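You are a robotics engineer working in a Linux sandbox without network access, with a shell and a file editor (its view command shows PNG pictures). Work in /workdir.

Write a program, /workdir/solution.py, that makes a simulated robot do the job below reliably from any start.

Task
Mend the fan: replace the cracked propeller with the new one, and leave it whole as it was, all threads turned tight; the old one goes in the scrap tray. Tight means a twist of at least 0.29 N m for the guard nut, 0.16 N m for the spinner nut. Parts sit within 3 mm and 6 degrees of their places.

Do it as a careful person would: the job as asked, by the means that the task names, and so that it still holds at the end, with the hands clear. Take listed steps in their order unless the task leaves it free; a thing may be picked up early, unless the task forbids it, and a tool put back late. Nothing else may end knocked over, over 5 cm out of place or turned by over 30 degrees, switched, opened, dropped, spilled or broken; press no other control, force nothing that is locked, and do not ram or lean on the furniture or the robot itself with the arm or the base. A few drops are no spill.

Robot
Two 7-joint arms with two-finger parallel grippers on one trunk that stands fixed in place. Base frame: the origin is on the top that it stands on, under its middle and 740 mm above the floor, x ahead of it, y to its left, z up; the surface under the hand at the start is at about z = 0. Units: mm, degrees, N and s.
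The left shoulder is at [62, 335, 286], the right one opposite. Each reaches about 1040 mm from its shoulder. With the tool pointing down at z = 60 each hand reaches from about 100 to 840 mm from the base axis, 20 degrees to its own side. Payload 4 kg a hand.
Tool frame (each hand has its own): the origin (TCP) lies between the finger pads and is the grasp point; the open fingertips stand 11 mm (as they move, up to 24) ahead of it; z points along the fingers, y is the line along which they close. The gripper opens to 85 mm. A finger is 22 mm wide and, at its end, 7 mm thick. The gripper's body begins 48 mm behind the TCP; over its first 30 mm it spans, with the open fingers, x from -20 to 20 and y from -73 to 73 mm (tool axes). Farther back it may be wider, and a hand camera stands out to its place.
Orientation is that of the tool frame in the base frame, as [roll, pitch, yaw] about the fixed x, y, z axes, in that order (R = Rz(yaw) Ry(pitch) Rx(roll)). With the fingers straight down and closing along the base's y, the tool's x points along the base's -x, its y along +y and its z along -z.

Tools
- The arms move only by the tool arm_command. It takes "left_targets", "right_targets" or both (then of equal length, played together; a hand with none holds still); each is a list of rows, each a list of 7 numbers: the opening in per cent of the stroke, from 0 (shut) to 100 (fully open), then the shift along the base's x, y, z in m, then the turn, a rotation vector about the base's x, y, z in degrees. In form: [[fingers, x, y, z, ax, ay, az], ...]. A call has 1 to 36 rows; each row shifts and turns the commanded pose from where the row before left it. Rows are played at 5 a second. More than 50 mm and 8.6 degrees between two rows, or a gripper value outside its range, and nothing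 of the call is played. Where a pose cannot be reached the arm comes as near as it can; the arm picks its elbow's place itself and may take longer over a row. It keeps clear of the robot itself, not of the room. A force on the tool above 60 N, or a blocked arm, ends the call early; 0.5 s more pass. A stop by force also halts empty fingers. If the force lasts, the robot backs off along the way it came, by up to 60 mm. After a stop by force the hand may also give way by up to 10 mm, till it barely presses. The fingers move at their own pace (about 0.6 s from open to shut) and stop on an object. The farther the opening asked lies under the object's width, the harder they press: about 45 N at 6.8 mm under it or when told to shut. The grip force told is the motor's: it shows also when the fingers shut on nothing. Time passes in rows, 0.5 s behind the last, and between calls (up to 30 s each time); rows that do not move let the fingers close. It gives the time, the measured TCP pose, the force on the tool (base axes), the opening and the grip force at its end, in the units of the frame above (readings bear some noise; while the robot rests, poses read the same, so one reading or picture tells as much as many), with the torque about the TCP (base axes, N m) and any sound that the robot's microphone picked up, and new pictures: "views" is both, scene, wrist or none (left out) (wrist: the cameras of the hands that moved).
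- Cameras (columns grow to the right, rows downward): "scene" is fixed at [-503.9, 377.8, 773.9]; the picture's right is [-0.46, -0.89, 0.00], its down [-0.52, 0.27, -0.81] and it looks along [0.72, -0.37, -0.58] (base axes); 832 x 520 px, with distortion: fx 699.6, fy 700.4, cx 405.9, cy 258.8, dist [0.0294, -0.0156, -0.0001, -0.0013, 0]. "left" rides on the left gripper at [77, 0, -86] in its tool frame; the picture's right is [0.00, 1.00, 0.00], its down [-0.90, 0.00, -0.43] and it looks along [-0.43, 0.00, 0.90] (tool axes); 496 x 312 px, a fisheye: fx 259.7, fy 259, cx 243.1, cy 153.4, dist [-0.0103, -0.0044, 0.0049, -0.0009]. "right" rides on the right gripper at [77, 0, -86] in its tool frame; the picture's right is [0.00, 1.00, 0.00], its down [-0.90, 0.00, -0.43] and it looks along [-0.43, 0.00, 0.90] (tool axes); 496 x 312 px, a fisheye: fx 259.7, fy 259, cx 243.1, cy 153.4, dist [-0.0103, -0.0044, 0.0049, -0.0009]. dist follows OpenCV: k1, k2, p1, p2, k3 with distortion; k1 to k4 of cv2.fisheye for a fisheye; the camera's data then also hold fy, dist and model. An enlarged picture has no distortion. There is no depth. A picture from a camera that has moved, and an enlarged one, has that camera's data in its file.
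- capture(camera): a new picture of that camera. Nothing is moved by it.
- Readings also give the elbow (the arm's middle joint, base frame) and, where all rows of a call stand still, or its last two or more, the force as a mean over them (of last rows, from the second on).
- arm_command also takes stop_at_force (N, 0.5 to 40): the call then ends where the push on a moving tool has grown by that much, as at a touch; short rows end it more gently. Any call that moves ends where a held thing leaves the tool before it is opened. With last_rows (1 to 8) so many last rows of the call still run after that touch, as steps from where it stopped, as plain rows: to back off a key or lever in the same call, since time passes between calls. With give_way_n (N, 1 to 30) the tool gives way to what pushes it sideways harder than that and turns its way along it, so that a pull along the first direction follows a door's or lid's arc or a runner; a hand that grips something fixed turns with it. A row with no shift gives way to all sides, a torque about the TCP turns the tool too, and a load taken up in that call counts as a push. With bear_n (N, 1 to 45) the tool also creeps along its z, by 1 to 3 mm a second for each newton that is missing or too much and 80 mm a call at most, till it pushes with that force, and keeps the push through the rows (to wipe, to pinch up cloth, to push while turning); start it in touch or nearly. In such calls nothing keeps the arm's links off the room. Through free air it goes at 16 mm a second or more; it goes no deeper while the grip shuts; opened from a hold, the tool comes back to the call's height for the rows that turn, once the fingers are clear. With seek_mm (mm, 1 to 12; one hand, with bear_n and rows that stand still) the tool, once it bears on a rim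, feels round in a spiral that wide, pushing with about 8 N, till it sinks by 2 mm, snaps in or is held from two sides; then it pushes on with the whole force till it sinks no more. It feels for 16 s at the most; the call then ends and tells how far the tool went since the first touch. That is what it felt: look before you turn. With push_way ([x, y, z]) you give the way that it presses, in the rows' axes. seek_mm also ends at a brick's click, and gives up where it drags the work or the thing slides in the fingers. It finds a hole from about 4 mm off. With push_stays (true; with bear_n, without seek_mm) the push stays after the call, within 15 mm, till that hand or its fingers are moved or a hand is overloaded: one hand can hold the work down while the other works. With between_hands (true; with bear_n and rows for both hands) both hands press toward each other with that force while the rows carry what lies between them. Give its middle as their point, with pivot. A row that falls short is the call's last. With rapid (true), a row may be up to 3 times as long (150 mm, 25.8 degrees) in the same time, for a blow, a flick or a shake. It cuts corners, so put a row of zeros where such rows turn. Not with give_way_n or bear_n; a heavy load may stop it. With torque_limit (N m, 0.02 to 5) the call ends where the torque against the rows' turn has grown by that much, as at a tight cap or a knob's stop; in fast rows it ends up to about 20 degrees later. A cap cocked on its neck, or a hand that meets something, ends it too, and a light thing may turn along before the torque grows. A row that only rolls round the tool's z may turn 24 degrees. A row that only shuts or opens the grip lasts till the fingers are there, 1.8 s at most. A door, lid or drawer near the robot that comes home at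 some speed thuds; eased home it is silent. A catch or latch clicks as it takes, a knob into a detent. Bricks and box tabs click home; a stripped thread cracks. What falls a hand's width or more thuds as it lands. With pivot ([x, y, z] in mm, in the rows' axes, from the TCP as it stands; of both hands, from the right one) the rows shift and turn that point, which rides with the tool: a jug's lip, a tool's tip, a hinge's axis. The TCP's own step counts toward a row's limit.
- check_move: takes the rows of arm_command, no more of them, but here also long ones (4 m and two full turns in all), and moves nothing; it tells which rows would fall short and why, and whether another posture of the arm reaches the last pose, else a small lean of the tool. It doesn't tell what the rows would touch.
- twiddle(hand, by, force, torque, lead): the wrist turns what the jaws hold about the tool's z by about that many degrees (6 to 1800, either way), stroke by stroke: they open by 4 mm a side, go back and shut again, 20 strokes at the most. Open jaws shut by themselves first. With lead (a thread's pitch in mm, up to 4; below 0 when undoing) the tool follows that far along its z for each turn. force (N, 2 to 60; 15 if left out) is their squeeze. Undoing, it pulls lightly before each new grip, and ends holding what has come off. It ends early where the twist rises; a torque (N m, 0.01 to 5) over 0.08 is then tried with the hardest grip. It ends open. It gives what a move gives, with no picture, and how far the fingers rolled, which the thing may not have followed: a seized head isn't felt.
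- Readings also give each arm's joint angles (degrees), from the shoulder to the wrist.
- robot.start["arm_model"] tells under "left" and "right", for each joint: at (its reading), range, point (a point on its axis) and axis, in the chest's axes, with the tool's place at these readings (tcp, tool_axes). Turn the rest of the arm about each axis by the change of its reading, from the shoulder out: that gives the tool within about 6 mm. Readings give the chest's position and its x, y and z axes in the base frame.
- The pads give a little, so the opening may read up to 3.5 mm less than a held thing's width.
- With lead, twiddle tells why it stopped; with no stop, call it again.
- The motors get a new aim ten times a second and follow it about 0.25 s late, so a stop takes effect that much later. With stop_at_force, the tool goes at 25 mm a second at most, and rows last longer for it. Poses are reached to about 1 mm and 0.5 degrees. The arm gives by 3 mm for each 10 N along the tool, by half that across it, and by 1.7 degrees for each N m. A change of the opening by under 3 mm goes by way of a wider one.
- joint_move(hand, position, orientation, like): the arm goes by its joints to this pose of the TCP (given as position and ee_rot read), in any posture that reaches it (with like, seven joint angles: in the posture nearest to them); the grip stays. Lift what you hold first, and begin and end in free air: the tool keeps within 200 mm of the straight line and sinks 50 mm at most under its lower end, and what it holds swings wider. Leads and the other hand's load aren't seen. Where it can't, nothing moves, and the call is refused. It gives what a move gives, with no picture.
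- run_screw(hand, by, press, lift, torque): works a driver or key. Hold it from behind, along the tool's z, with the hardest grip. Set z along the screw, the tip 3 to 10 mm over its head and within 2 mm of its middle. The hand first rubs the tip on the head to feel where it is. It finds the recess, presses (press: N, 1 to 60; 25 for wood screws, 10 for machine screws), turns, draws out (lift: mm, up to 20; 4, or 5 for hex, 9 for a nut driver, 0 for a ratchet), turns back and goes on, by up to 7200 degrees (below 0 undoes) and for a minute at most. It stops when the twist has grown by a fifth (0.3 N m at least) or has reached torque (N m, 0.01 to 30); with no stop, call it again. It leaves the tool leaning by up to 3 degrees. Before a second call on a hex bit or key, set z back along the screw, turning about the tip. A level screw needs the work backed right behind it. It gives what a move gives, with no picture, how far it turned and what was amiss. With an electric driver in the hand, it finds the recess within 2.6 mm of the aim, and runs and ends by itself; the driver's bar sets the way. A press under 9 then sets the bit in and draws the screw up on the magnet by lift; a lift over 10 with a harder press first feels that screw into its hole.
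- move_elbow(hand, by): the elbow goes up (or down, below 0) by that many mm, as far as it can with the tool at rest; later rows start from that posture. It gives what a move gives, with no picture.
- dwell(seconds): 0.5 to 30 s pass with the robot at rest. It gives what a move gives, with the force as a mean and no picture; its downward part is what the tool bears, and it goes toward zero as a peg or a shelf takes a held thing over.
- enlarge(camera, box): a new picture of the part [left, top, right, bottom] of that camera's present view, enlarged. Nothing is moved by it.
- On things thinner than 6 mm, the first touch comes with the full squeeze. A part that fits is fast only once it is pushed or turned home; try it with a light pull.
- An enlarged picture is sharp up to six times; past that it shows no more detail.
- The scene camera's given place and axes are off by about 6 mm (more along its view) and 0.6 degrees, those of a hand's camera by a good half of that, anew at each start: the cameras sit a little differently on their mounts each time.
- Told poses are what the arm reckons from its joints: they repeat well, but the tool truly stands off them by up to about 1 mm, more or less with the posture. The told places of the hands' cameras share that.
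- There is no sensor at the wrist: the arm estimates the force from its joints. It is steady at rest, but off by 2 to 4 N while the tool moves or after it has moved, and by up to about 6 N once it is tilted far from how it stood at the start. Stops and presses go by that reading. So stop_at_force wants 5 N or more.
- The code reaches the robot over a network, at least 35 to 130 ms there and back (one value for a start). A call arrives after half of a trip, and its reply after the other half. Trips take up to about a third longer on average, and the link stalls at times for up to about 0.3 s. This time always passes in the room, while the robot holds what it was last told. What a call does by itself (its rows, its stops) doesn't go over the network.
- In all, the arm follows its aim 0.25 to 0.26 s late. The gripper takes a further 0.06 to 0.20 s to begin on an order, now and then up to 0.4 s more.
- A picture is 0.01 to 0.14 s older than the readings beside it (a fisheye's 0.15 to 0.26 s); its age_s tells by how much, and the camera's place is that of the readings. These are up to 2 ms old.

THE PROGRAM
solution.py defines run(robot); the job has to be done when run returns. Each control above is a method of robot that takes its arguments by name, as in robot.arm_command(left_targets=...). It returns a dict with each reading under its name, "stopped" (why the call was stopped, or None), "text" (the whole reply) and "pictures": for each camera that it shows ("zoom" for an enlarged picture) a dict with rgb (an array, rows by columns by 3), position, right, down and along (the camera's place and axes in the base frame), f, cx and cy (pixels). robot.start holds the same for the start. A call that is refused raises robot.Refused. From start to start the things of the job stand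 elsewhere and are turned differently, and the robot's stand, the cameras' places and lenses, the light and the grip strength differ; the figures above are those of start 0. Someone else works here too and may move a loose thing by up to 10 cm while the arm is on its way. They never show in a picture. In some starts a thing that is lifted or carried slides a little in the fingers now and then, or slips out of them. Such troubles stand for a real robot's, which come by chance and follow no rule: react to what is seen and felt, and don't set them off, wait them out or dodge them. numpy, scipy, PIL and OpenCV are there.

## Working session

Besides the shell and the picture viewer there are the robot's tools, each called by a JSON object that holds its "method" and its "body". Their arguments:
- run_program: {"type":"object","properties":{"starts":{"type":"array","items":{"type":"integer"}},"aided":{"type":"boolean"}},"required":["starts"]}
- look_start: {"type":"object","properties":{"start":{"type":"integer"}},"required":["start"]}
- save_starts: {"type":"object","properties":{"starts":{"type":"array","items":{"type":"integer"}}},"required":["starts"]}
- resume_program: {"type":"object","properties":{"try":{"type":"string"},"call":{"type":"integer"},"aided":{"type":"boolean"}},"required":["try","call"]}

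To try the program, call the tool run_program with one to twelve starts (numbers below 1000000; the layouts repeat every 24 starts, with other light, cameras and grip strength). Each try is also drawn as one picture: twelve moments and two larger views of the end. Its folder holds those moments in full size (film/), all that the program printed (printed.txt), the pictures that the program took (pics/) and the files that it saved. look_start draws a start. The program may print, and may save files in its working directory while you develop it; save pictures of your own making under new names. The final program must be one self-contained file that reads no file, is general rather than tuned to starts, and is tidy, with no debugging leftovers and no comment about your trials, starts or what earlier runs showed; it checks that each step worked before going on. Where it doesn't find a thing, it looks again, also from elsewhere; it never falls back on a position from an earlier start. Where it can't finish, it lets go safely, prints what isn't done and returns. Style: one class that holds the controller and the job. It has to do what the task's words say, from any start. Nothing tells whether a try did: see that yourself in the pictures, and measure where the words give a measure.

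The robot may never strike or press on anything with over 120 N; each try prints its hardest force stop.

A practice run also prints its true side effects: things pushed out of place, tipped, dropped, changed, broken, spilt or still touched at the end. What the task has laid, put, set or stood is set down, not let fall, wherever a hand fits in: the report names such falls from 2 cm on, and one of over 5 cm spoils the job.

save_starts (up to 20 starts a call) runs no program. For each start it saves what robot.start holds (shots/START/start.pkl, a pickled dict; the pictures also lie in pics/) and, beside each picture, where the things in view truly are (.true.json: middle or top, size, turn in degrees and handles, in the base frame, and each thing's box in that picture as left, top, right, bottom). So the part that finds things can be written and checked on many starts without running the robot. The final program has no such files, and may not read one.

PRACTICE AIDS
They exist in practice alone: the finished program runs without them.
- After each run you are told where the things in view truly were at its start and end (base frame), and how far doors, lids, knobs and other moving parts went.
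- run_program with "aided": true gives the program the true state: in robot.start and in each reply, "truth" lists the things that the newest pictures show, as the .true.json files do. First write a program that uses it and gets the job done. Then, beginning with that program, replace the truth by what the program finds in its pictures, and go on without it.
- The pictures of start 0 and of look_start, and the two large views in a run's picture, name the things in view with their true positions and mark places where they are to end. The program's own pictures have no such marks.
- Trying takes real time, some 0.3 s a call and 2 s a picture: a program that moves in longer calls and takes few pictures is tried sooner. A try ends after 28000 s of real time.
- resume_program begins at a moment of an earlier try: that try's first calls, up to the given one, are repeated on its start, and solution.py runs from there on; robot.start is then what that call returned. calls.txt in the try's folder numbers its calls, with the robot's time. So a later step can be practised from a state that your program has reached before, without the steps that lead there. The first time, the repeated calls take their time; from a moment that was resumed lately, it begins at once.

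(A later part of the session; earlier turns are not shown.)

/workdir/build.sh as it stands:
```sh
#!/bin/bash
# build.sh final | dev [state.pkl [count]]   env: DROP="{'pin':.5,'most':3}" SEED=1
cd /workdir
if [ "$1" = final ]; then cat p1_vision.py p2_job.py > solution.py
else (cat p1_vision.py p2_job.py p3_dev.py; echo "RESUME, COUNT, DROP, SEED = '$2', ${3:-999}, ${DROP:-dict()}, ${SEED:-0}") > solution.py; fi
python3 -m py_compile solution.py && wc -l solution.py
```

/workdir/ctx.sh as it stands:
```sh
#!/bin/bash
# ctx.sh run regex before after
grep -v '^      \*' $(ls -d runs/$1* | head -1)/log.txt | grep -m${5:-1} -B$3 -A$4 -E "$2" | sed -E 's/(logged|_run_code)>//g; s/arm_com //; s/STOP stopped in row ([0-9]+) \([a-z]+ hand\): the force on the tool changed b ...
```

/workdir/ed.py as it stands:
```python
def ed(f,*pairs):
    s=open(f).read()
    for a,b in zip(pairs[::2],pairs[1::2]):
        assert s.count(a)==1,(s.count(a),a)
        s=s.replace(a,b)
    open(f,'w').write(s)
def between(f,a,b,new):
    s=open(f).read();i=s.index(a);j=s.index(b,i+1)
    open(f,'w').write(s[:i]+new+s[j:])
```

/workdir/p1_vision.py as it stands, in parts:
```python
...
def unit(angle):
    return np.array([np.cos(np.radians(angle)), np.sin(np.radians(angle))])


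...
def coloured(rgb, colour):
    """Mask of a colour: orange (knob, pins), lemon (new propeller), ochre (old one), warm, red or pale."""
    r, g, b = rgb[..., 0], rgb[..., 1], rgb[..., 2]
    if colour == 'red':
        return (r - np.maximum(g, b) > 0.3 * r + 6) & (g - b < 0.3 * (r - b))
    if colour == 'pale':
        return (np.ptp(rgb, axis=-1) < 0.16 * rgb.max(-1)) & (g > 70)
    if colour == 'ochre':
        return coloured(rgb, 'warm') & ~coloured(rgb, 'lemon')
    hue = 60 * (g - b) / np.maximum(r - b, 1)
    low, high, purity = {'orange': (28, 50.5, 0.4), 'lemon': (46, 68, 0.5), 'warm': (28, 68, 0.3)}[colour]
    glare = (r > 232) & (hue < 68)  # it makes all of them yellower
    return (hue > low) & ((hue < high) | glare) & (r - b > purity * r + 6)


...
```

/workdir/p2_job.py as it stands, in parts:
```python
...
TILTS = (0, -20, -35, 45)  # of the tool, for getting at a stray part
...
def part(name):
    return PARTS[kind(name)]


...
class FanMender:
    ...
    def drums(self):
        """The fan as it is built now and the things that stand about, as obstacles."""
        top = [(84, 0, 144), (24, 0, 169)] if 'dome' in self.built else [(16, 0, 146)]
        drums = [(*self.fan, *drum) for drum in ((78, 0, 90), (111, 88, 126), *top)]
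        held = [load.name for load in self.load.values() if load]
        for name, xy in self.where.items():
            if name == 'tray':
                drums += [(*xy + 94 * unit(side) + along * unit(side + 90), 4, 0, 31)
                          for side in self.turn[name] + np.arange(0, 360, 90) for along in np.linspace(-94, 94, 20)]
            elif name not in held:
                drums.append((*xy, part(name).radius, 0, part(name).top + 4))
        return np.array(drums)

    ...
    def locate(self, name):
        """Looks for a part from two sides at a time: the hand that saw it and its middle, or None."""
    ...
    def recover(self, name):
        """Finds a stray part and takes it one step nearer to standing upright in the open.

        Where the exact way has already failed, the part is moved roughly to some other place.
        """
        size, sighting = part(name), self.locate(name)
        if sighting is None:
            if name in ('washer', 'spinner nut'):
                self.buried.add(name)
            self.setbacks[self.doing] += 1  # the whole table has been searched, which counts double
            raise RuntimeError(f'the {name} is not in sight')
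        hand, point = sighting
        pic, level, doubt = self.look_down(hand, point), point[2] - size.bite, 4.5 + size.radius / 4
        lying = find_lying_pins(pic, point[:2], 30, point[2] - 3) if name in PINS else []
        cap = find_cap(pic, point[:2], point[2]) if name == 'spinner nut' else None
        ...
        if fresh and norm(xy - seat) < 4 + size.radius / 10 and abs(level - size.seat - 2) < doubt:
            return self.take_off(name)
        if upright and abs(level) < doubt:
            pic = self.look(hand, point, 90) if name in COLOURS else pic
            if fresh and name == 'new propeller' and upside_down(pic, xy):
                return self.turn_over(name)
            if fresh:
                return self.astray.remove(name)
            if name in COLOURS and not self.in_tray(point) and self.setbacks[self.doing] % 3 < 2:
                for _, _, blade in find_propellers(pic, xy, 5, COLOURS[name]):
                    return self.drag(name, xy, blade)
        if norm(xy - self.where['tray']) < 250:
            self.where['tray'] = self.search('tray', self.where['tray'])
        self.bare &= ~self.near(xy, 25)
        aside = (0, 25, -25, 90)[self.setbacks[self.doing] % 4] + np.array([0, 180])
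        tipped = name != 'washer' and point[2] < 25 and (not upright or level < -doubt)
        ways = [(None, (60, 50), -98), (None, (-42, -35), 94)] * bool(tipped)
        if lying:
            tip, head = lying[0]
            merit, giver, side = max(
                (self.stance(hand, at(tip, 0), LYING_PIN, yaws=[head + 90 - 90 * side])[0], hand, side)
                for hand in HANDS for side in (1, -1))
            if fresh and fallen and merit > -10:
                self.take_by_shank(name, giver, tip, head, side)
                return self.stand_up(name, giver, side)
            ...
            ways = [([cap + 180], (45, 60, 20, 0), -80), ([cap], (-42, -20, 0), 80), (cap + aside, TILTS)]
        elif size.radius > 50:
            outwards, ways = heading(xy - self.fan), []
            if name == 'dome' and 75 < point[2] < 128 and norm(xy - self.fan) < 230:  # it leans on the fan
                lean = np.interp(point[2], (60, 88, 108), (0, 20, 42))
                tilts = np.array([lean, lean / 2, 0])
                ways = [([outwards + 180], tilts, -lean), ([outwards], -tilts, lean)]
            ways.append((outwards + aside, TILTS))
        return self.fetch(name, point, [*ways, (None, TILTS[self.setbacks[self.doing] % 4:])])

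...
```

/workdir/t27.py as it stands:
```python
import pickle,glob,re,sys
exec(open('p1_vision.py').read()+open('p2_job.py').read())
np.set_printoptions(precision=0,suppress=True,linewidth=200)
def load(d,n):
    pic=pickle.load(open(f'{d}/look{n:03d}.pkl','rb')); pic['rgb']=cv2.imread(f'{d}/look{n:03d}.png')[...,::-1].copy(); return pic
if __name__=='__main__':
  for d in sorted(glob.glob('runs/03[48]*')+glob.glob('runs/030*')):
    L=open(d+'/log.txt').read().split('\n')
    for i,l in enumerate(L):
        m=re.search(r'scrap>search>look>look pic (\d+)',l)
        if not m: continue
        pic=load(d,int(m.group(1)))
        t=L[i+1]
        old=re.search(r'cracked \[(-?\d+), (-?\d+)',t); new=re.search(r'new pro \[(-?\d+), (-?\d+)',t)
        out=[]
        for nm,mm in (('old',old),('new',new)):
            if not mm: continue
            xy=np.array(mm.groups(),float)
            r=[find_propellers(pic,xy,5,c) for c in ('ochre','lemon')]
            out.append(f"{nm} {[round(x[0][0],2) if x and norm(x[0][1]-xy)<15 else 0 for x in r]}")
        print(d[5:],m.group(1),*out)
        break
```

```bash
cd /workdir; cat > e.py <<'E'
from ed import *
ed('p1_vision.py','(r > 232)','(r > 222)')
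ed('p2_job.py','unit(side + 90), 4, 0, 31)','unit(side + 90), 4, 0, 40)',
'''        aside = (0, 25, -25, 90)[self.setbacks[self.doing] % 4] + np.array([0, 180])
''','''        aside = (0, 25, -25, 90)[tries % 4] + np.array([0, 180])
''',
'''(None, (-42, -35), 94)] * bool(tipped)''','''(None, (-42, -35), 94)][tries % 2:] * bool(tipped)''',
'''(None, TILTS[self.setbacks[self.doing] % 4:])''','''(None, TILTS[tries % 4:])''',
'''and self.setbacks[self.doing] % 3 < 2:''','''and tries % 3 < 2:''',
'''        size, sighting = part(name), self.locate(name)
''','''        size, sighting, tries = part(name), self.locate(name), self.setbacks[self.doing]
''')
E
python3 e.py; awk 'length>120' p1_vision.py p2_job.py; python3 t42.py | grep -E 'start150|start163|start165'; ./build.sh dev
```

```text
041_start150 44 (0.71, np.float64(20.9), np.float64(0.09), array([-0.4, -0.8]), array([192., 155.,   9.], dtype=float32))
041_start150 49 (0.52, np.float64(21.1), np.float64(0.1), array([ 1.1, -0.2]), array([229., 202.,  71.], dtype=float32))
041_start150 50 (0.55, np.float64(21.0), np.float64(0.1), array([ 1.1, -0.2]), array([230., 190.,  64.], dtype=float32))
041_start163 32 (0.71, np.float64(21.4), np.float64(0.23), array([0.5, 1.1]), array([225., 184.,  21.], dtype=float32))
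041_start163 37 (0.55, np.float64(21.0), np.float64(0.16), array([ 0.3, -1.1]), array([252., 216.,  84.], dtype=float32))
041_start165 32 (0.65, np.float64(21.0), np.float64(0.09), array([0.6, 0.9]), array([243., 196.,  35.], dtype=float32))
041_start165 37 (0.69, np.float64(20.9), np.float64(0.11), array([-0.8, -0.7]), array([241., 194.,  15.], dtype=float32))
1691 solution.py
```

{"method": "run_program", "body": {"starts": [169,171,173,175,177,179,181,183,184,186,188,191], "aided": true}}

```text
start 169: the program ran to its end; ended at 933 s after 342 calls; force stops 0; side effects: none; picture: runs/043_start169/film.png
truly, at the start (base frame, mm): lower wire guard middle [160.0, 50.0, 90.0], turned -90.0 degrees; new propeller middle [109.0, -158.0, 13.0], turned -149.0 degrees; domed wire guard middle [160.0, 50.0, 137.0], turned -90.0 degrees; guard nut middle [160.0, 50.0, 79.0], turned -90.0 degrees; spinner nut middle [160.0, 50.0, 135.0], turned -90.0 degrees; rim pin middle [232.0, -22.0, 111.0], turned -90.0 degrees; rim pin middle [232.0, 122.0, 111.0], turned -90.0 degrees; rim pin middle [88.0, 122.0, 111.0], turned -90.0 degrees; rim pin middle [88.0, -22.0, 111.0], turned -90.0 degrees; cracked propeller middle [157.0, 45.0, 107.0], turned -90.0 degrees; scrap top [356.0, -193.0, 4.0], turned -80.0 degrees; scrap tray middle [356.0, -193.0, 15.0], turned -80.0 degrees; leaflet middle [413.0, 228.0, 133.0], turned -80.0 degrees
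truly, at the end (base frame, mm): lower wire guard middle [160.0, 50.0, 90.0], turned -90.0 degrees; new propeller middle [154.0, 52.0, 107.0], turned -166.0 degrees; domed wire guard middle [160.0, 50.0, 137.0], turned -90.0 degrees; guard nut middle [160.0, 50.0, 79.0], turned -112.0 degrees; spinner nut middle [160.0, 50.0, 135.0], turned 102.0 degrees; rim pin middle [232.0, -22.0, 111.0], turned -90.0 degrees; rim pin middle [232.0, 122.0, 111.0], turned -76.0 degrees; rim pin middle [88.0, 122.0, 111.0], turned -90.0 degrees; rim pin middle [88.0, -22.0, 111.0], turned -90.0 degrees; cracked propeller middle [351.0, -195.0, 17.0], turned -140.0 degrees; scrap top [356.0, -193.0, 4.0], turned -80.0 degrees; leaflet middle [413.0, 228.0, 133.0], turned -80.0 degrees; scrap tray middle [356.0, -193.0, 15.0], turned -80.0 degrees
The fan is mended.
calls 342 pics 40 t 933.0 dev drops 0

start 171: the program ran to its end; ended at 1000 s after 412 calls; force stops 0; side effects: none; picture: runs/043_start171/film.png
truly, at the start (base frame, mm): lower wire guard middle [160.0, 50.0, 90.0], turned -90.0 degrees; new propeller middle [26.0, -172.0, 13.0], turned 55.0 degrees; domed wire guard middle [160.0, 50.0, 137.0], turned -90.0 degrees; guard nut middle [160.0, 50.0, 79.0], turned -90.0 degrees; spinner nut middle [160.0, 50.0, 135.0], turned -90.0 degrees; rim pin middle [232.0, -22.0, 111.0], turned -90.0 degrees; rim pin middle [232.0, 122.0, 111.0], turned -90.0 degrees; rim pin middle [88.0, 122.0, 111.0], turned -90.0 degrees; rim pin middle [88.0, -22.0, 111.0], turned -90.0 degrees; cracked propeller middle [157.0, 45.0, 107.0], turned -90.0 degrees; scrap top [338.0, -136.0, 4.0], turned -60.0 degrees; leaflet middle [442.0, 373.0, 133.0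], turned -101.0 degrees; scrap tray middle [338.0, -136.0, 15.0], turned -60.0 degrees
truly, at the end (base frame, mm): lower wire guard middle [160.0, 50.0, 90.0], turned -90.0 degrees; new propeller middle [155.0, 53.0, 107.0], turned 178.0 degrees; domed wire guard middle [160.0, 50.0, 137.0], turned -90.0 degrees; guard nut middle [160.0, 50.0, 79.0], turned -100.0 degrees; spinner nut middle [160.0, 50.0, 135.0], turned 106.0 degrees; rim pin middle [232.0, -22.0, 111.0], turned -90.0 degrees; rim pin middle [232.0, 122.0, 111.0], turned -106.0 degrees; rim pin middle [88.0, 122.0, 111.0], turned -90.0 degrees; rim pin middle [88.0, -22.0, 111.0], turned -90.0 degrees; cracked propeller middle [333.0, -138.0, 17.0], turned -130.0 degrees; scrap top [338.0, -136.0, 4.0], turned -60.0 degrees; leaflet middle [442.0, 373.0, 133.0], turned -101.0 degrees
put the dome on: the dome slipped from the fingers
put the dome on: the dome slipped from the fingers
The fan is mended.
calls 412 pics 51 t 999.5 dev drops 0

start 173: the program ran to its end; ended at 903 s after 344 calls; force stops 0; side effects: none; picture: runs/043_start173/film.png
truly, at the start (base frame, mm): lower wire guard middle [160.0, 50.0, 90.0], turned -90.0 degrees; new propeller middle [45.0, -189.0, 13.0], turned 180.0 degrees; domed wire guard middle [160.0, 50.0, 137.0], turned -90.0 degrees; guard nut middle [160.0, 50.0, 79.0], turned -90.0 degrees; spinner nut middle [160.0, 50.0, 135.0], turned -90.0 degrees; rim pin middle [232.0, -22.0, 111.0], turned -90.0 degrees; rim pin middle [232.0, 122.0, 111.0], turned -90.0 degrees; rim pin middle [88.0, 122.0, 111.0], turned -90.0 degrees; rim pin middle [88.0, -22.0, 111.0], turned -90.0 degrees; cracked propeller middle [157.0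, 45.0, 107.0], turned -90.0 degrees; scrap top [350.0, -179.0, 4.0], turned -70.0 degrees; leaflet middle [464.0, 233.0, 133.0], turned -103.0 degrees; scrap tray middle [350.0, -179.0, 15.0], turned -70.0 degrees
truly, at the end (base frame, mm): lower wire guard middle [160.0, 50.0, 90.0], turned -90.0 degrees; new propeller middle [162.0, 45.0, 107.0], turned -41.0 degrees; domed wire guard middle [160.0, 50.0, 137.0], turned -90.0 degrees; guard nut middle [160.0, 50.0, 79.0], turned -101.0 degrees; spinner nut middle [160.0, 50.0, 135.0], turned 106.0 degrees; rim pin middle [232.0, -22.0, 111.0], turned -90.0 degrees; rim pin middle [232.0, 122.0, 111.0], turned -90.0 degrees; rim pin middle [88.0, 122.0, 111.0], turned -90.0 degrees; rim pin middle [88.0, -22.0, 111.0], turned -90.0 degrees; cracked propeller middle [346.0, -182.0, 17.0], turned -137.0 degrees; scrap top [350.0, -179.0, 4.0], turned -70.0 degrees; leaflet middle [464.0, 233.0, 133.0], turned -103.0 degrees; scrap tray middle [350.0, -179.0, 15.0], turned -70.0 degrees
The fan is mended.
calls 344 pics 40 t 902.6 dev drops 0

start 175: the program ran to its end; ended at 1329 s after 545 calls; force stops 0; side effects: none; picture: runs/043_start175/film.png
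truly, at the start (base frame, mm): lower wire guard middle [160.0, -150.0, 90.0], turned -90.0 degrees; new propeller middle [45.0, -524.0, 13.0], turned 136.0 degrees; domed wire guard middle [160.0, -150.0, 137.0], turned -90.0 degrees; guard nut middle [160.0, -150.0, 79.0], turned -90.0 degrees; spinner nut middle [160.0, -150.0, 135.0], turned -90.0 degrees; rim pin middle [232.0, -222.0, 111.0], turned -90.0 degrees; rim pin middle [232.0, -78.0, 111.0], turned -90.0 degrees; rim pin middle [88.0, -78.0, 111.0], turned -90.0 degrees; rim pin middle [88.0, -222.0, 111.0], turned -90.0 degrees; cracked propeller middle [157.0, -155.0, 107.0], turned -90.0 degrees; scrap top [261.0, -354.0, 4.0], turned -93.0 degrees; leaflet middle [472.0, 61.0, 133.0], turned -78.0 degrees; torch middle [530.0, -650.0, 22.0], turned -65.0 degrees; scrap tray middle [261.0, -354.0, 15.0], turned -93.0 degrees
truly, at the end (base frame, mm): lower wire guard middle [160.0, -150.0, 90.0], turned -90.0 degrees; new propeller middle [159.0, -156.0, 107.0], turned -68.0 degrees; domed wire guard middle [160.0, -150.0, 137.0], turned -90.0 degrees; guard nut middle [160.0, -150.0, 79.0], turned -103.0 degrees; spinner nut middle [160.0, -150.0, 135.0], turned -162.0 degrees; rim pin middle [232.0, -222.0, 111.0], turned -142.0 degrees; rim pin middle [232.0, -78.0, 111.0], turned -90.0 degrees; rim pin middle [88.0, -78.0, 111.0], turned -105.0 degrees; rim pin middle [88.0, -222.0, 111.0], turned -91.0 degrees; cracked propeller middle [256.0, -352.0, 17.0], turned -164.0 degrees; scrap top [261.0, -354.0, 4.0], turned -93.0 degrees; scrap tray middle [261.0, -354.0, 15.0], turned -93.0 degrees
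take the dome off: the dome slipped from the fingers
recover the dome: there is no place for the dome
take the old propeller off: the old propeller slipped from the fingers
put the pin 4 on: the pin 4 does not stand where it did
The fan is mended.
calls 545 pics 66 t 1329.3 dev drops 0

start 177: the program ran to its end; ended at 974 s after 355 calls; force stops 0; side effects: none; picture: runs/043_start177/film.png
truly, at the start (base frame, mm): lower wire guard middle [160.0, -50.0, 90.0], turned -90.0 degrees; new propeller middle [-17.0, -164.0, 13.0], turned 5.0 degrees; domed wire guard middle [160.0, -50.0, 137.0], turned -90.0 degrees; guard nut middle [160.0, -50.0, 79.0], turned -90.0 degrees; spinner nut middle [160.0, -50.0, 135.0], turned -90.0 degrees; rim pin middle [232.0, -122.0, 111.0], turned -90.0 degrees; rim pin middle [232.0, 22.0, 111.0], turned -90.0 degrees; rim pin middle [88.0, 22.0, 111.0], turned -90.0 degrees; rim pin middle [88.0, -122.0, 111.0], turned -90.0 degrees; cracked propeller middle [157.0, -55.0, 107.0], turned -90.0 degrees; scrap top [308.0, -333.0, 4.0], turned -118.0 degrees; leaflet middle [475.0, 63.0, 133.0], turned -99.0 degrees; scrap tray middle [308.0, -333.0, 15.0], turned -118.0 degrees
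truly, at the end (base frame, mm): lower wire guard middle [160.0, -50.0, 90.0], turned -90.0 degrees; new propeller middle [165.0, -49.0, 107.0], turned 45.0 degrees; thrust washer middle [160.0, -50.0, 123.0], turned -89.0 degrees; domed wire guard middle [160.0, -50.0, 137.0], turned -90.0 degrees; guard nut middle [160.0, -50.0, 79.0], turned -100.0 degrees; spinner nut middle [160.0, -50.0, 135.0], turned -89.0 degrees; rim pin middle [232.0, -122.0, 111.0], turned -90.0 degrees; rim pin middle [232.0, 22.0, 111.0], turned 90.0 degrees; rim pin middle [88.0, 22.0, 111.0], turned -90.0 degrees; rim pin middle [88.0, -122.0, 111.0], turned -90.0 degrees; cracked propeller middle [304.0, -334.0, 17.0], turned -159.0 degrees; scrap top [308.0, -333.0, 4.0], turned -118.0 degrees; scrap tray middle [308.0, -333.0, 15.0], turned -118.0 degrees
The fan is mended.
calls 355 pics 40 t 973.7 dev drops 0

start 179: the program ran to its end; ended at 921 s after 354 calls; force stops 0; side effects: none; picture: runs/043_start179/film.png
truly, at the start (base frame, mm): lower wire guard middle [160.0, 50.0, 90.0], turned -90.0 degrees; new propeller middle [106.0, -166.0, 13.0], turned -95.0 degrees; domed wire guard middle [160.0, 50.0, 137.0], turned -90.0 degrees; guard nut middle [160.0, 50.0, 79.0], turned -90.0 degrees; spinner nut middle [160.0, 50.0, 135.0], turned -90.0 degrees; rim pin middle [232.0, -22.0, 111.0], turned -90.0 degrees; rim pin middle [232.0, 122.0, 111.0], turned -90.0 degrees; rim pin middle [88.0, 122.0, 111.0], turned -90.0 degrees; rim pin middle [88.0, -22.0, 111.0], turned -90.0 degrees; cracked propeller middle [157.0, 45.0, 107.0], turned -90.0 degrees; scrap top [336.0, -173.0, 4.0], turned -76.0 degrees; leaflet middle [431.0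, 272.0, 133.0], turned -83.0 degrees; scrap tray middle [336.0, -173.0, 15.0], turned -76.0 degrees
truly, at the end (base frame, mm): lower wire guard middle [160.0, 50.0, 90.0], turned -90.0 degrees; new propeller middle [156.0, 47.0, 107.0], turned -112.0 degrees; domed wire guard middle [160.0, 50.0, 137.0], turned -90.0 degrees; guard nut middle [160.0, 50.0, 79.0], turned -100.0 degrees; spinner nut middle [160.0, 50.0, 135.0], turned 106.0 degrees; rim pin middle [232.0, -22.0, 111.0], turned -90.0 degrees; rim pin middle [232.0, 122.0, 111.0], turned -89.0 degrees; rim pin middle [88.0, 122.0, 111.0], turned -90.0 degrees; rim pin middle [88.0, -22.0, 111.0], turned -90.0 degrees; cracked propeller middle [332.0, -176.0, 17.0], turned -127.0 degrees; scrap top [336.0, -173.0, 4.0], turned -76.0 degrees; leaflet middle [431.0, 272.0, 133.0], turned -83.0 degrees
The fan is mended.
calls 354 pics 40 t 921.4 dev drops 0

start 181: the program ran to its end; ended at 930 s after 354 calls; force stops 0; side effects: none; picture: runs/043_start181/film.png
truly, at the start (base frame, mm): lower wire guard middle [160.0, -150.0, 90.0], turned -90.0 degrees; new propeller middle [-12.0, -175.0, 13.0], turned -122.0 degrees; domed wire guard middle [160.0, -150.0, 137.0], turned -90.0 degrees; guard nut middle [160.0, -150.0, 79.0], turned -90.0 degrees; spinner nut middle [160.0, -150.0, 135.0], turned -90.0 degrees; rim pin middle [232.0, -222.0, 111.0], turned -90.0 degrees; rim pin middle [232.0, -78.0, 111.0], turned -90.0 degrees; rim pin middle [88.0, -78.0, 111.0], turned -90.0 degrees; rim pin middle [88.0, -222.0, 111.0], turned -90.0 degrees; cracked propeller middle [157.0, -155.0, 107.0], turned -90.0 degrees; scrap top [238.0, -338.0, 4.0], turned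 -82.0 degrees; leaflet middle [455.0, 185.0, 133.0], turned -101.0 degrees; torch middle [530.0, -650.0, 22.0], turned -65.0 degrees; scrap tray middle [238.0, -338.0, 15.0], turned -82.0 degrees
truly, at the end (base frame, mm): lower wire guard middle [160.0, -150.0, 90.0], turned -90.0 degrees; new propeller middle [163.0, -154.0, 107.0], turned -27.0 degrees; domed wire guard middle [160.0, -150.0, 137.0], turned -90.0 degrees; guard nut middle [160.0, -150.0, 79.0], turned -100.0 degrees; spinner nut middle [160.0, -150.0, 135.0], turned -96.0 degrees; rim pin middle [232.0, -222.0, 111.0], turned -90.0 degrees; rim pin middle [232.0, -78.0, 111.0], turned -90.0 degrees; rim pin middle [88.0, -78.0, 111.0], turned -90.0 degrees; rim pin middle [88.0, -222.0, 111.0], turned -90.0 degrees; cracked propeller middle [232.0, -338.0, 17.0], turned -160.0 degrees; scrap top [238.0, -338.0, 4.0], turned -82.0 degrees; leaflet middle [455.0, 185.0, 133.0], turned -101.0 degrees; scrap tray middle [238.0, -338.0, 15.0], turned -82.0 degrees
The fan is mended.
calls 354 pics 40 t 929.8 dev drops 0

start 183: the program ran to its end; ended at 1004 s after 369 calls; force stops 0; side effects: none; picture: runs/043_start183/film.png
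truly, at the start (base frame, mm): lower wire guard middle [160.0, -150.0, 90.0], turned -90.0 degrees; new propeller middle [78.0, -533.0, 13.0], turned -177.0 degrees; domed wire guard middle [160.0, -150.0, 137.0], turned -90.0 degrees; guard nut middle [160.0, -150.0, 79.0], turned -90.0 degrees; spinner nut middle [160.0, -150.0, 135.0], turned -90.0 degrees; rim pin middle [232.0, -222.0, 111.0], turned -90.0 degrees; rim pin middle [232.0, -78.0, 111.0], turned -90.0 degrees; rim pin middle [88.0, -78.0, 111.0], turned -90.0 degrees; rim pin middle [88.0, -222.0, 111.0], turned -90.0 degrees; cracked propeller middle [157.0, -155.0, 107.0], turned -90.0 degrees; scrap top [284.0, -436.0, 4.0], turned -89.0 degrees; leaflet middle [435.0, -54.0, 133.0], turned -96.0 degrees; scrap tray middle [284.0, -436.0, 15.0], turned -89.0 degrees; torch middle [530.0, -650.0, 22.0], turned -65.0 degrees
truly, at the end (base frame, mm): lower wire guard middle [160.0, -150.0, 90.0], turned -90.0 degrees; new propeller middle [163.0, -155.0, 107.0], turned -33.0 degrees; domed wire guard middle [160.0, -150.0, 137.0], turned -90.0 degrees; guard nut middle [160.0, -150.0, 79.0], turned -100.0 degrees; spinner nut middle [160.0, -150.0, 135.0], turned -91.0 degrees; rim pin middle [232.0, -222.0, 111.0], turned 90.0 degrees; rim pin middle [232.0, -78.0, 111.0], turned -90.0 degrees; rim pin middle [88.0, -78.0, 111.0], turned -90.0 degrees; rim pin middle [88.0, -222.0, 111.0], turned -90.0 degrees; cracked propeller middle [280.0, -433.0, 17.0], turned -177.0 degrees; scrap top [284.0, -436.0, 4.0], turned -89.0 degrees; scrap tray middle [284.0, -436.0, 15.0], turned -89.0 degrees
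put the washer on: the fingers did not shut on the washer
The fan is mended.
calls 369 pics 44 t 1003.5 dev drops 0

start 184: the program ran to its end; ended at 895 s after 348 calls; force stops 0; side effects: none; picture: runs/043_start184/film.png
truly, at the start (base frame, mm): lower wire guard middle [160.0, 150.0, 90.0], turned -90.0 degrees; new propeller middle [-9.0, -162.0, 13.0], turned -137.0 degrees; domed wire guard middle [160.0, 150.0, 137.0], turned -90.0 degrees; guard nut middle [160.0, 150.0, 79.0], turned -90.0 degrees; spinner nut middle [160.0, 150.0, 135.0], turned -90.0 degrees; rim pin middle [232.0, 78.0, 111.0], turned -90.0 degrees; rim pin middle [232.0, 222.0, 111.0], turned -90.0 degrees; rim pin middle [88.0, 222.0, 111.0], turned -90.0 degrees; rim pin middle [88.0, 78.0, 111.0], turned -90.0 degrees; cracked propeller middle [157.0, 145.0, 107.0], turned -90.0 degrees; scrap top [217.0, -98.0, 4.0], turned -94.0 degrees; leaflet middle [454.0, 375.0, 133.0], turned -103.0 degrees; scrap tray middle [217.0, -98.0, 15.0], turned -94.0 degrees
truly, at the end (base frame, mm): lower wire guard middle [160.0, 150.0, 90.0], turned -90.0 degrees; new propeller middle [159.0, 145.0, 107.0], turned -71.0 degrees; domed wire guard middle [160.0, 150.0, 137.0], turned -90.0 degrees; guard nut middle [160.0, 150.0, 79.0], turned -113.0 degrees; spinner nut middle [160.0, 150.0, 135.0], turned 105.0 degrees; rim pin middle [232.0, 78.0, 111.0], turned -90.0 degrees; rim pin middle [232.0, 222.0, 111.0], turned -90.0 degrees; rim pin middle [88.0, 222.0, 111.0], turned -90.0 degrees; rim pin middle [88.0, 78.0, 111.0], turned -90.0 degrees; cracked propeller middle [214.0, -104.0, 17.0], turned -98.0 degrees; scrap top [217.0, -98.0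, 4.0], turned -94.0 degrees; leaflet middle [454.0, 375.0, 133.0], turned -103.0 degrees
The fan is mended.
calls 348 pics 40 t 894.8 dev drops 0

start 186: the program ran to its end; ended at 944 s after 361 calls; force stops 0; side effects: none; picture: runs/043_start186/film.png
truly, at the start (base frame, mm): lower wire guard middle [160.0, 50.0, 90.0], turned -90.0 degrees; new propeller middle [29.0, -155.0, 13.0], turned 105.0 degrees; domed wire guard middle [160.0, 50.0, 137.0], turned -90.0 degrees; guard nut middle [160.0, 50.0, 79.0], turned -90.0 degrees; spinner nut middle [160.0, 50.0, 135.0], turned -90.0 degrees; rim pin middle [232.0, -22.0, 111.0], turned -90.0 degrees; rim pin middle [232.0, 122.0, 111.0], turned -90.0 degrees; rim pin middle [88.0, 122.0, 111.0], turned -90.0 degrees; rim pin middle [88.0, -22.0, 111.0], turned -90.0 degrees; cracked propeller middle [157.0, 45.0, 107.0], turned -90.0 degrees; scrap top [232.0, -233.0, 4.0], turned -89.0 degrees; leaflet middle [401.0, 302.0, 133.0], turned -87.0 degrees; scrap tray middle [232.0, -233.0, 15.0], turned -89.0 degrees
truly, at the end (base frame, mm): lower wire guard middle [160.0, 50.0, 90.0], turned -90.0 degrees; new propeller middle [155.0, 53.0, 107.0], turned 176.0 degrees; thrust washer middle [160.0, 50.0, 123.0], turned -90.0 degrees; domed wire guard middle [160.0, 50.0, 137.0], turned -90.0 degrees; guard nut middle [160.0, 50.0, 79.0], turned -101.0 degrees; spinner nut middle [160.0, 50.0, 135.0], turned 88.0 degrees; rim pin middle [232.0, -22.0, 111.0], turned -90.0 degrees; rim pin middle [232.0, 122.0, 111.0], turned -90.0 degrees; rim pin middle [88.0, 122.0, 111.0], turned -90.0 degrees; rim pin middle [88.0, -22.0, 111.0], turned -104.0 degrees; cracked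 propeller middle [227.0, -235.0, 17.0], turned -135.0 degrees; scrap top [232.0, -233.0, 4.0], turned -89.0 degrees; leaflet middle [401.0, 302.0, 133.0], turned -87.0 degrees; scrap tray middle [232.0, -233.0, 15.0], turned -89.0 degrees
The fan is mended.
calls 361 pics 40 t 943.5 dev drops 0

start 188: the program ran to its end; ended at 912 s after 345 calls; force stops 0; side effects: none; picture: runs/043_start188/film.png
truly, at the start (base frame, mm): lower wire guard middle [160.0, 50.0, 90.0], turned -90.0 degrees; new propeller middle [11.0, -156.0, 13.0], turned 116.0 degrees; domed wire guard middle [160.0, 50.0, 137.0], turned -90.0 degrees; guard nut middle [160.0, 50.0, 79.0], turned -90.0 degrees; spinner nut middle [160.0, 50.0, 135.0], turned -90.0 degrees; rim pin middle [232.0, -22.0, 111.0], turned -90.0 degrees; rim pin middle [232.0, 122.0, 111.0], turned -90.0 degrees; rim pin middle [88.0, 122.0, 111.0], turned -90.0 degrees; rim pin middle [88.0, -22.0, 111.0], turned -90.0 degrees; cracked propeller middle [157.0, 45.0, 107.0], turned -90.0 degrees; scrap top [285.0, -270.0, 4.0], turned -71.0 degrees; leaflet middle [466.0, 181.0, 133.0], turned -76.0 degrees
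truly, at the end (base frame, mm): lower wire guard middle [160.0, 50.0, 90.0], turned -90.0 degrees; new propeller middle [155.0, 52.0, 107.0], turned -175.0 degrees; domed wire guard middle [160.0, 50.0, 137.0], turned -90.0 degrees; guard nut middle [160.0, 50.0, 79.0], turned -102.0 degrees; spinner nut middle [160.0, 50.0, 135.0], turned 102.0 degrees; rim pin middle [232.0, -22.0, 111.0], turned -91.0 degrees; rim pin middle [232.0, 122.0, 111.0], turned -90.0 degrees; rim pin middle [88.0, 122.0, 111.0], turned -90.0 degrees; rim pin middle [88.0, -22.0, 111.0], turned -90.0 degrees; cracked propeller middle [279.0, -273.0, 17.0], turned -150.0 degrees; scrap top [285.0, -270.0, 4.0], turned -71.0 degrees; scrap tray middle [285.0, -270.0, 15.0], turned -71.0 degrees
The fan is mended.
calls 345 pics 39 t 911.8 dev drops 0

start 191: the program ran to its end; ended at 915 s after 346 calls; force stops 0; side effects: none; picture: runs/043_start191/film.png
truly, at the start (base frame, mm): lower wire guard middle [160.0, 50.0, 90.0], turned -90.0 degrees; new propeller middle [16.0, -168.0, 13.0], turned 19.0 degrees; domed wire guard middle [160.0, 50.0, 137.0], turned -90.0 degrees; guard nut middle [160.0, 50.0, 79.0], turned -90.0 degrees; spinner nut middle [160.0, 50.0, 135.0], turned -90.0 degrees; rim pin middle [232.0, -22.0, 111.0], turned -90.0 degrees; rim pin middle [232.0, 122.0, 111.0], turned -90.0 degrees; rim pin middle [88.0, 122.0, 111.0], turned -90.0 degrees; rim pin middle [88.0, -22.0, 111.0], turned -90.0 degrees; cracked propeller middle [157.0, 45.0, 107.0], turned -90.0 degrees; scrap top [237.0, -134.0, 4.0], turned -80.0 degrees; leaflet middle [473.0, 213.0, 133.0], turned -96.0 degrees; scrap tray middle [237.0, -134.0,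 15.0], turned -80.0 degrees
truly, at the end (base frame, mm): lower wire guard middle [160.0, 50.0, 90.0], turned -90.0 degrees; new propeller middle [162.0, 55.0, 107.0], turned 89.0 degrees; domed wire guard middle [160.0, 50.0, 137.0], turned -90.0 degrees; guard nut middle [160.0, 50.0, 79.0], turned -102.0 degrees; spinner nut middle [160.0, 50.0, 135.0], turned 105.0 degrees; rim pin middle [232.0, -22.0, 111.0], turned -90.0 degrees; rim pin middle [232.0, 122.0, 111.0], turned -90.0 degrees; rim pin middle [88.0, 122.0, 111.0], turned -90.0 degrees; rim pin middle [88.0, -22.0, 111.0], turned -90.0 degrees; cracked propeller middle [233.0, -128.0, 17.0], turned 169.0 degrees; scrap top [237.0, -134.0, 4.0], turned -80.0 degrees
The fan is mended.
calls 346 pics 39 t 915.0 dev drops 0
```

```bash
cd /workdir; for r in 175 183 171; do echo "#### $r"; ./sm.sh 043_start$r | grep -v '   put pin\|^== take the pin\|^== put the pin [123]\|clear the'; done; ./ctx.sh 043_start183 'did not shut' 14 3
```

```text
#### 175
== find the tray and the new propeller call 29
== take the dome off call 104
    114 l take_off>put_down>put_down>fly  p [238.2, 34.3, 365.3] r [179.8, -0.2, -58.8] w 0.0 q [65, 4, 7, 92, -1, 84, 1] STOP stopped in row 9 (left hand): the held thing left the tool; the commanded pose is now the measured one 
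!!!!! the dome slipped from the fingers
== recover the dome call 115
   located dome ('right', ([196.28, -26.64, 108.16])) | true ['[191, -45, 90] -108 t48']
    130 l fetch>grip  p [202.5, -21.9, 122.9] r [-179.9, -21.3, -106.5] w 42.0 q [67, 20, 16, 131, -54, 28, 102]  
!!!!! there is no place for the dome
== set the dome down call 131
   put dome [320.96 394.76] bias None astray {'dome'}
== recover the dome call 139
   located dome ('left', ([304.74, 390.98,  52.93])) | true ['[306, 392, 33] 8 t0']
== take the spinner nut off call 146
   put spinner nut [250.34 105.07] bias [-0.51 -1.13 -0.  ] astray set()
== take the washer off call 169
   put washer [114.58  70.05] bias [1.8  0.24 0.  ] astray set()
== take the old propeller off call 185
    197 r logged>take_off>lift>move  p [161.0, -147.1, 170.0] r [179.9, 7.7, 61.0] w 0.0 q [38, 6, -25, 131, 3, 51, -4] STOP stopped in row 9 (right hand): the held thing left the tool; the commanded pose is now the measured one 
!!!!! the old propeller slipped from the fingers
== recover the old propeller call 198
   located old propeller ('left', ([ 158.5 , -148.41,   95.74])) | true ['[157, -155, 107] -94 t0']
   put old propeller [ 260.25 -353.92] bias [ 1.17  0.26 -0.16] astray set()
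== scrap the old propeller call 225
   put old propeller [ 259.81 -352.82] bias [-1.24 -0.61  0.17] astray set()
== scrap the old propeller call 245
== tighten the guard nut call 250
== put the new propeller on call 258
== put the washer on call 277
== put the spinner nut on call 297
== put the dome on call 328
== put the pin 4 on call 407
!!!!! the pin 4 does not stand where it did
== recover the pin 4 call 411
   located pin 4 ('left', ([362.73,  47.22,   5.76])) | true ['[367, 52, 6] -77 t70']
    430 l fetch>grip  p [352.0, 42.3, 25.0] r [-179.9, -44.9, 16.4] w 17.9 q [99, 54, 31, 124, 63, 23, -157]  
== recover the pin 4 call 441
   located pin 4 ('right', ([261.6 , 150.27,  12.09])) | true ['[260, 155, 6] -98 t70']
    460 l take_by_shank>grip  p [257.6, 169.5, 24.2] r [179.8, 0.2, -84.6] w 5.6 q [36, 31, -4, 142, 15, 8, 30]  
== recover the pin 4 call 482
   located pin 4 ('left', ([282.58,  -9.04,   7.01])) | true ['[279, -8, 8] -94 t90']
    499 l take_by_shank>grip  p [260.2, -6.9, 24.2] r [-180.0, -0.1, -4.0] w 5.6 q [50, 39, -12, 117, 18, 26, -72]  
== put the pin 4 on call 519
== look the fan over call 536
== scrap the old propeller call 539
#### 183
== find the tray and the new propeller call 30
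== take the dome off call 103
   put dome [326.23 330.  ] bias [ 1.45 -1.71 -0.  ] astray set()
== take the spinner nut off call 121
   put spinner nut [250.32 144.73] bias [-0.44 -0.01 -0.  ] astray set()
== take the washer off call 145
   put washer [114.56  69.48] bias [ 0.77 -1.46 -0.  ] astray set()
== take the old propeller off call 162
   put old propeller [ 286.58 -436.04] bias [1.67 0.35 0.  ] astray set()
== scrap the old propeller call 183
== tighten the guard nut call 188
== put the new propeller on call 196
== put the washer on call 217
!!!!! the fingers did not shut on the washer
== recover the washer call 226
   located washer ('right', ([15.3 , 73.  ,  0.44])) | true ['[15, 71, 3] -12 t0']
== put the washer on call 234
== put the spinner nut on call 249
== put the dome on call 277
== put the pin 4 on call 344
== look the fan over call 360
== scrap the old propeller call 363
#### 171
== find the tray and the new propeller call 29
== take the dome off call 99
   put dome [200.52 555.25] bias [-1.84  0.06  0.  ] astray set()
== take the spinner nut off call 118
   put spinner nut [490.2  15.4] bias [ 0.78 -1.22 -0.  ] astray set()
== take the washer off call 141
   put washer [441.38  40.99] bias [ 0.93 -1.03 -0.  ] astray set()
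== take the old propeller off call 158
   put old propeller [ 337.92 -136.08] bias [ 1.53 -0.63 -0.  ] astray set()
== scrap the old propeller call 176
== tighten the guard nut call 181
== put the new propeller on call 190
== put the washer on call 212
== put the spinner nut on call 231
== put the dome on call 258
    273 l logged>put_on>fit>fly  p [158.7, 49.9, 294.6] r [179.8, 0.5, -74.8] w 0.0 q [24, 2, -47, 108, 2, 71, 3] STOP stopped in row 22 (left hand): the held thing left the tool; the commanded pose is now the measured one 
!!!!! the dome slipped from the fingers
== recover the dome call 274
   located dome ('right', ([153.96,  51.64, 161.19])) | true ['[154, 51, 140] -92 t2']
   put dome [200.65 556.72] bias [ 1.91 -0.99 -0.  ] astray set()
== put the dome on call 299
    310 l put_on>fit>fly>move  p [201.7, 558.2, 119.2] r [179.6, -0.5, 53.2] w 0.0 q [-42, 14, 20, 135, -10, 32, 16] STOP stopped in row 3 (left hand): the held thing left the tool; the commanded pose is now the measured one 
!!!!! the dome slipped from the fingers
== recover the dome call 311
   located dome ('left', ([210.17, 547.93,  54.89])) | true ['[208, 547, 33] 37 t0']
== put the dome on call 320
== put the pin 4 on call 388
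== look the fan over call 404
== scrap the old propeller call 407
      + held [-1.8  5.4 30.5] tilt 2 at [163.0,-155.0,107.0]
216 t=581.0 r put_on>let_go>grip  p [161.3,-146.8,136.9] r [179.9,8.7,61.1] F [2.1,0.1,1.6] w 48.4  
217 t=582.7 r put_on>let_go>move  p [164.2,-140.9,181.5] r [179.9,8.6,61.1] F [-0.6,0.3,-0.9] w 48.4  
===== put the washer on wall 37909 t 582.7 call 217
   chose left 0 [6,30]
218 t=585.0 r rise>move  p [164.4,-141.2,323.2] r [179.9,8.6,61.1] F [1.4,0.2,-0.9] w 48.4  
219 t=588.6 r rest>swing  p [301.7,-470.2,429.9] r [-179.9,-0.1,-29.9] F [2.8,1.0,0.6] w 48.4  
220 t=592.2 l put_on>pick_up>fly  p [113.9,69.6,148.1] r [-180.0,-0.1,-18.5] F [-1.1,-0.5,0.0] w 36.4  
221 t=593.5 l fly>move  p [113.9,70.0,68.5] r [-180.0,-0.1,-18.6] F [-1.5,-0.1,-0.7] w 36.4  
222 enlarge left look>look pic 29
223 t=594.9 l settle>move  p [114.5,69.2,39.1] r [179.9,-0.1,-18.5] F [-1.5,-1.2,-1.2] w 36.4  
224 t=596.4 l advance>move {'saf': 6} p [114.3,70.0,24.2] r [-180.0,-0.1,-18.5] F [-0.9,0.1,-1.0] w 36.4  
225 t=597.8 l close_on>grip  p [114.3,70.0,24.2] r [179.9,-0.1,-18.5] F [-0.9,-0.4,-2.1] w 0.0  
226 t=599.3 l close_on>grip  p [114.3,70.1,24.1] r [-180.0,-0.1,-18.5] F [-1.1,-0.5,-2.3] w 36.0  
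!!!!! the fingers did not shut on the washer
===== recover the washer wall 37927 t 599.3 call 226
227 t=602.1 l rise>move  p [114.8,69.6,323.4] r [179.9,-0.2,-18.5] F [-1.1,-0.8,-1.1] w 36.0  
228 t=604.8 l rest>swing  p [340.0,331.1,430.3] r [179.7,-0.2,-0.2] F [-1.2,-1.8,-0.6] w 36.0  
```

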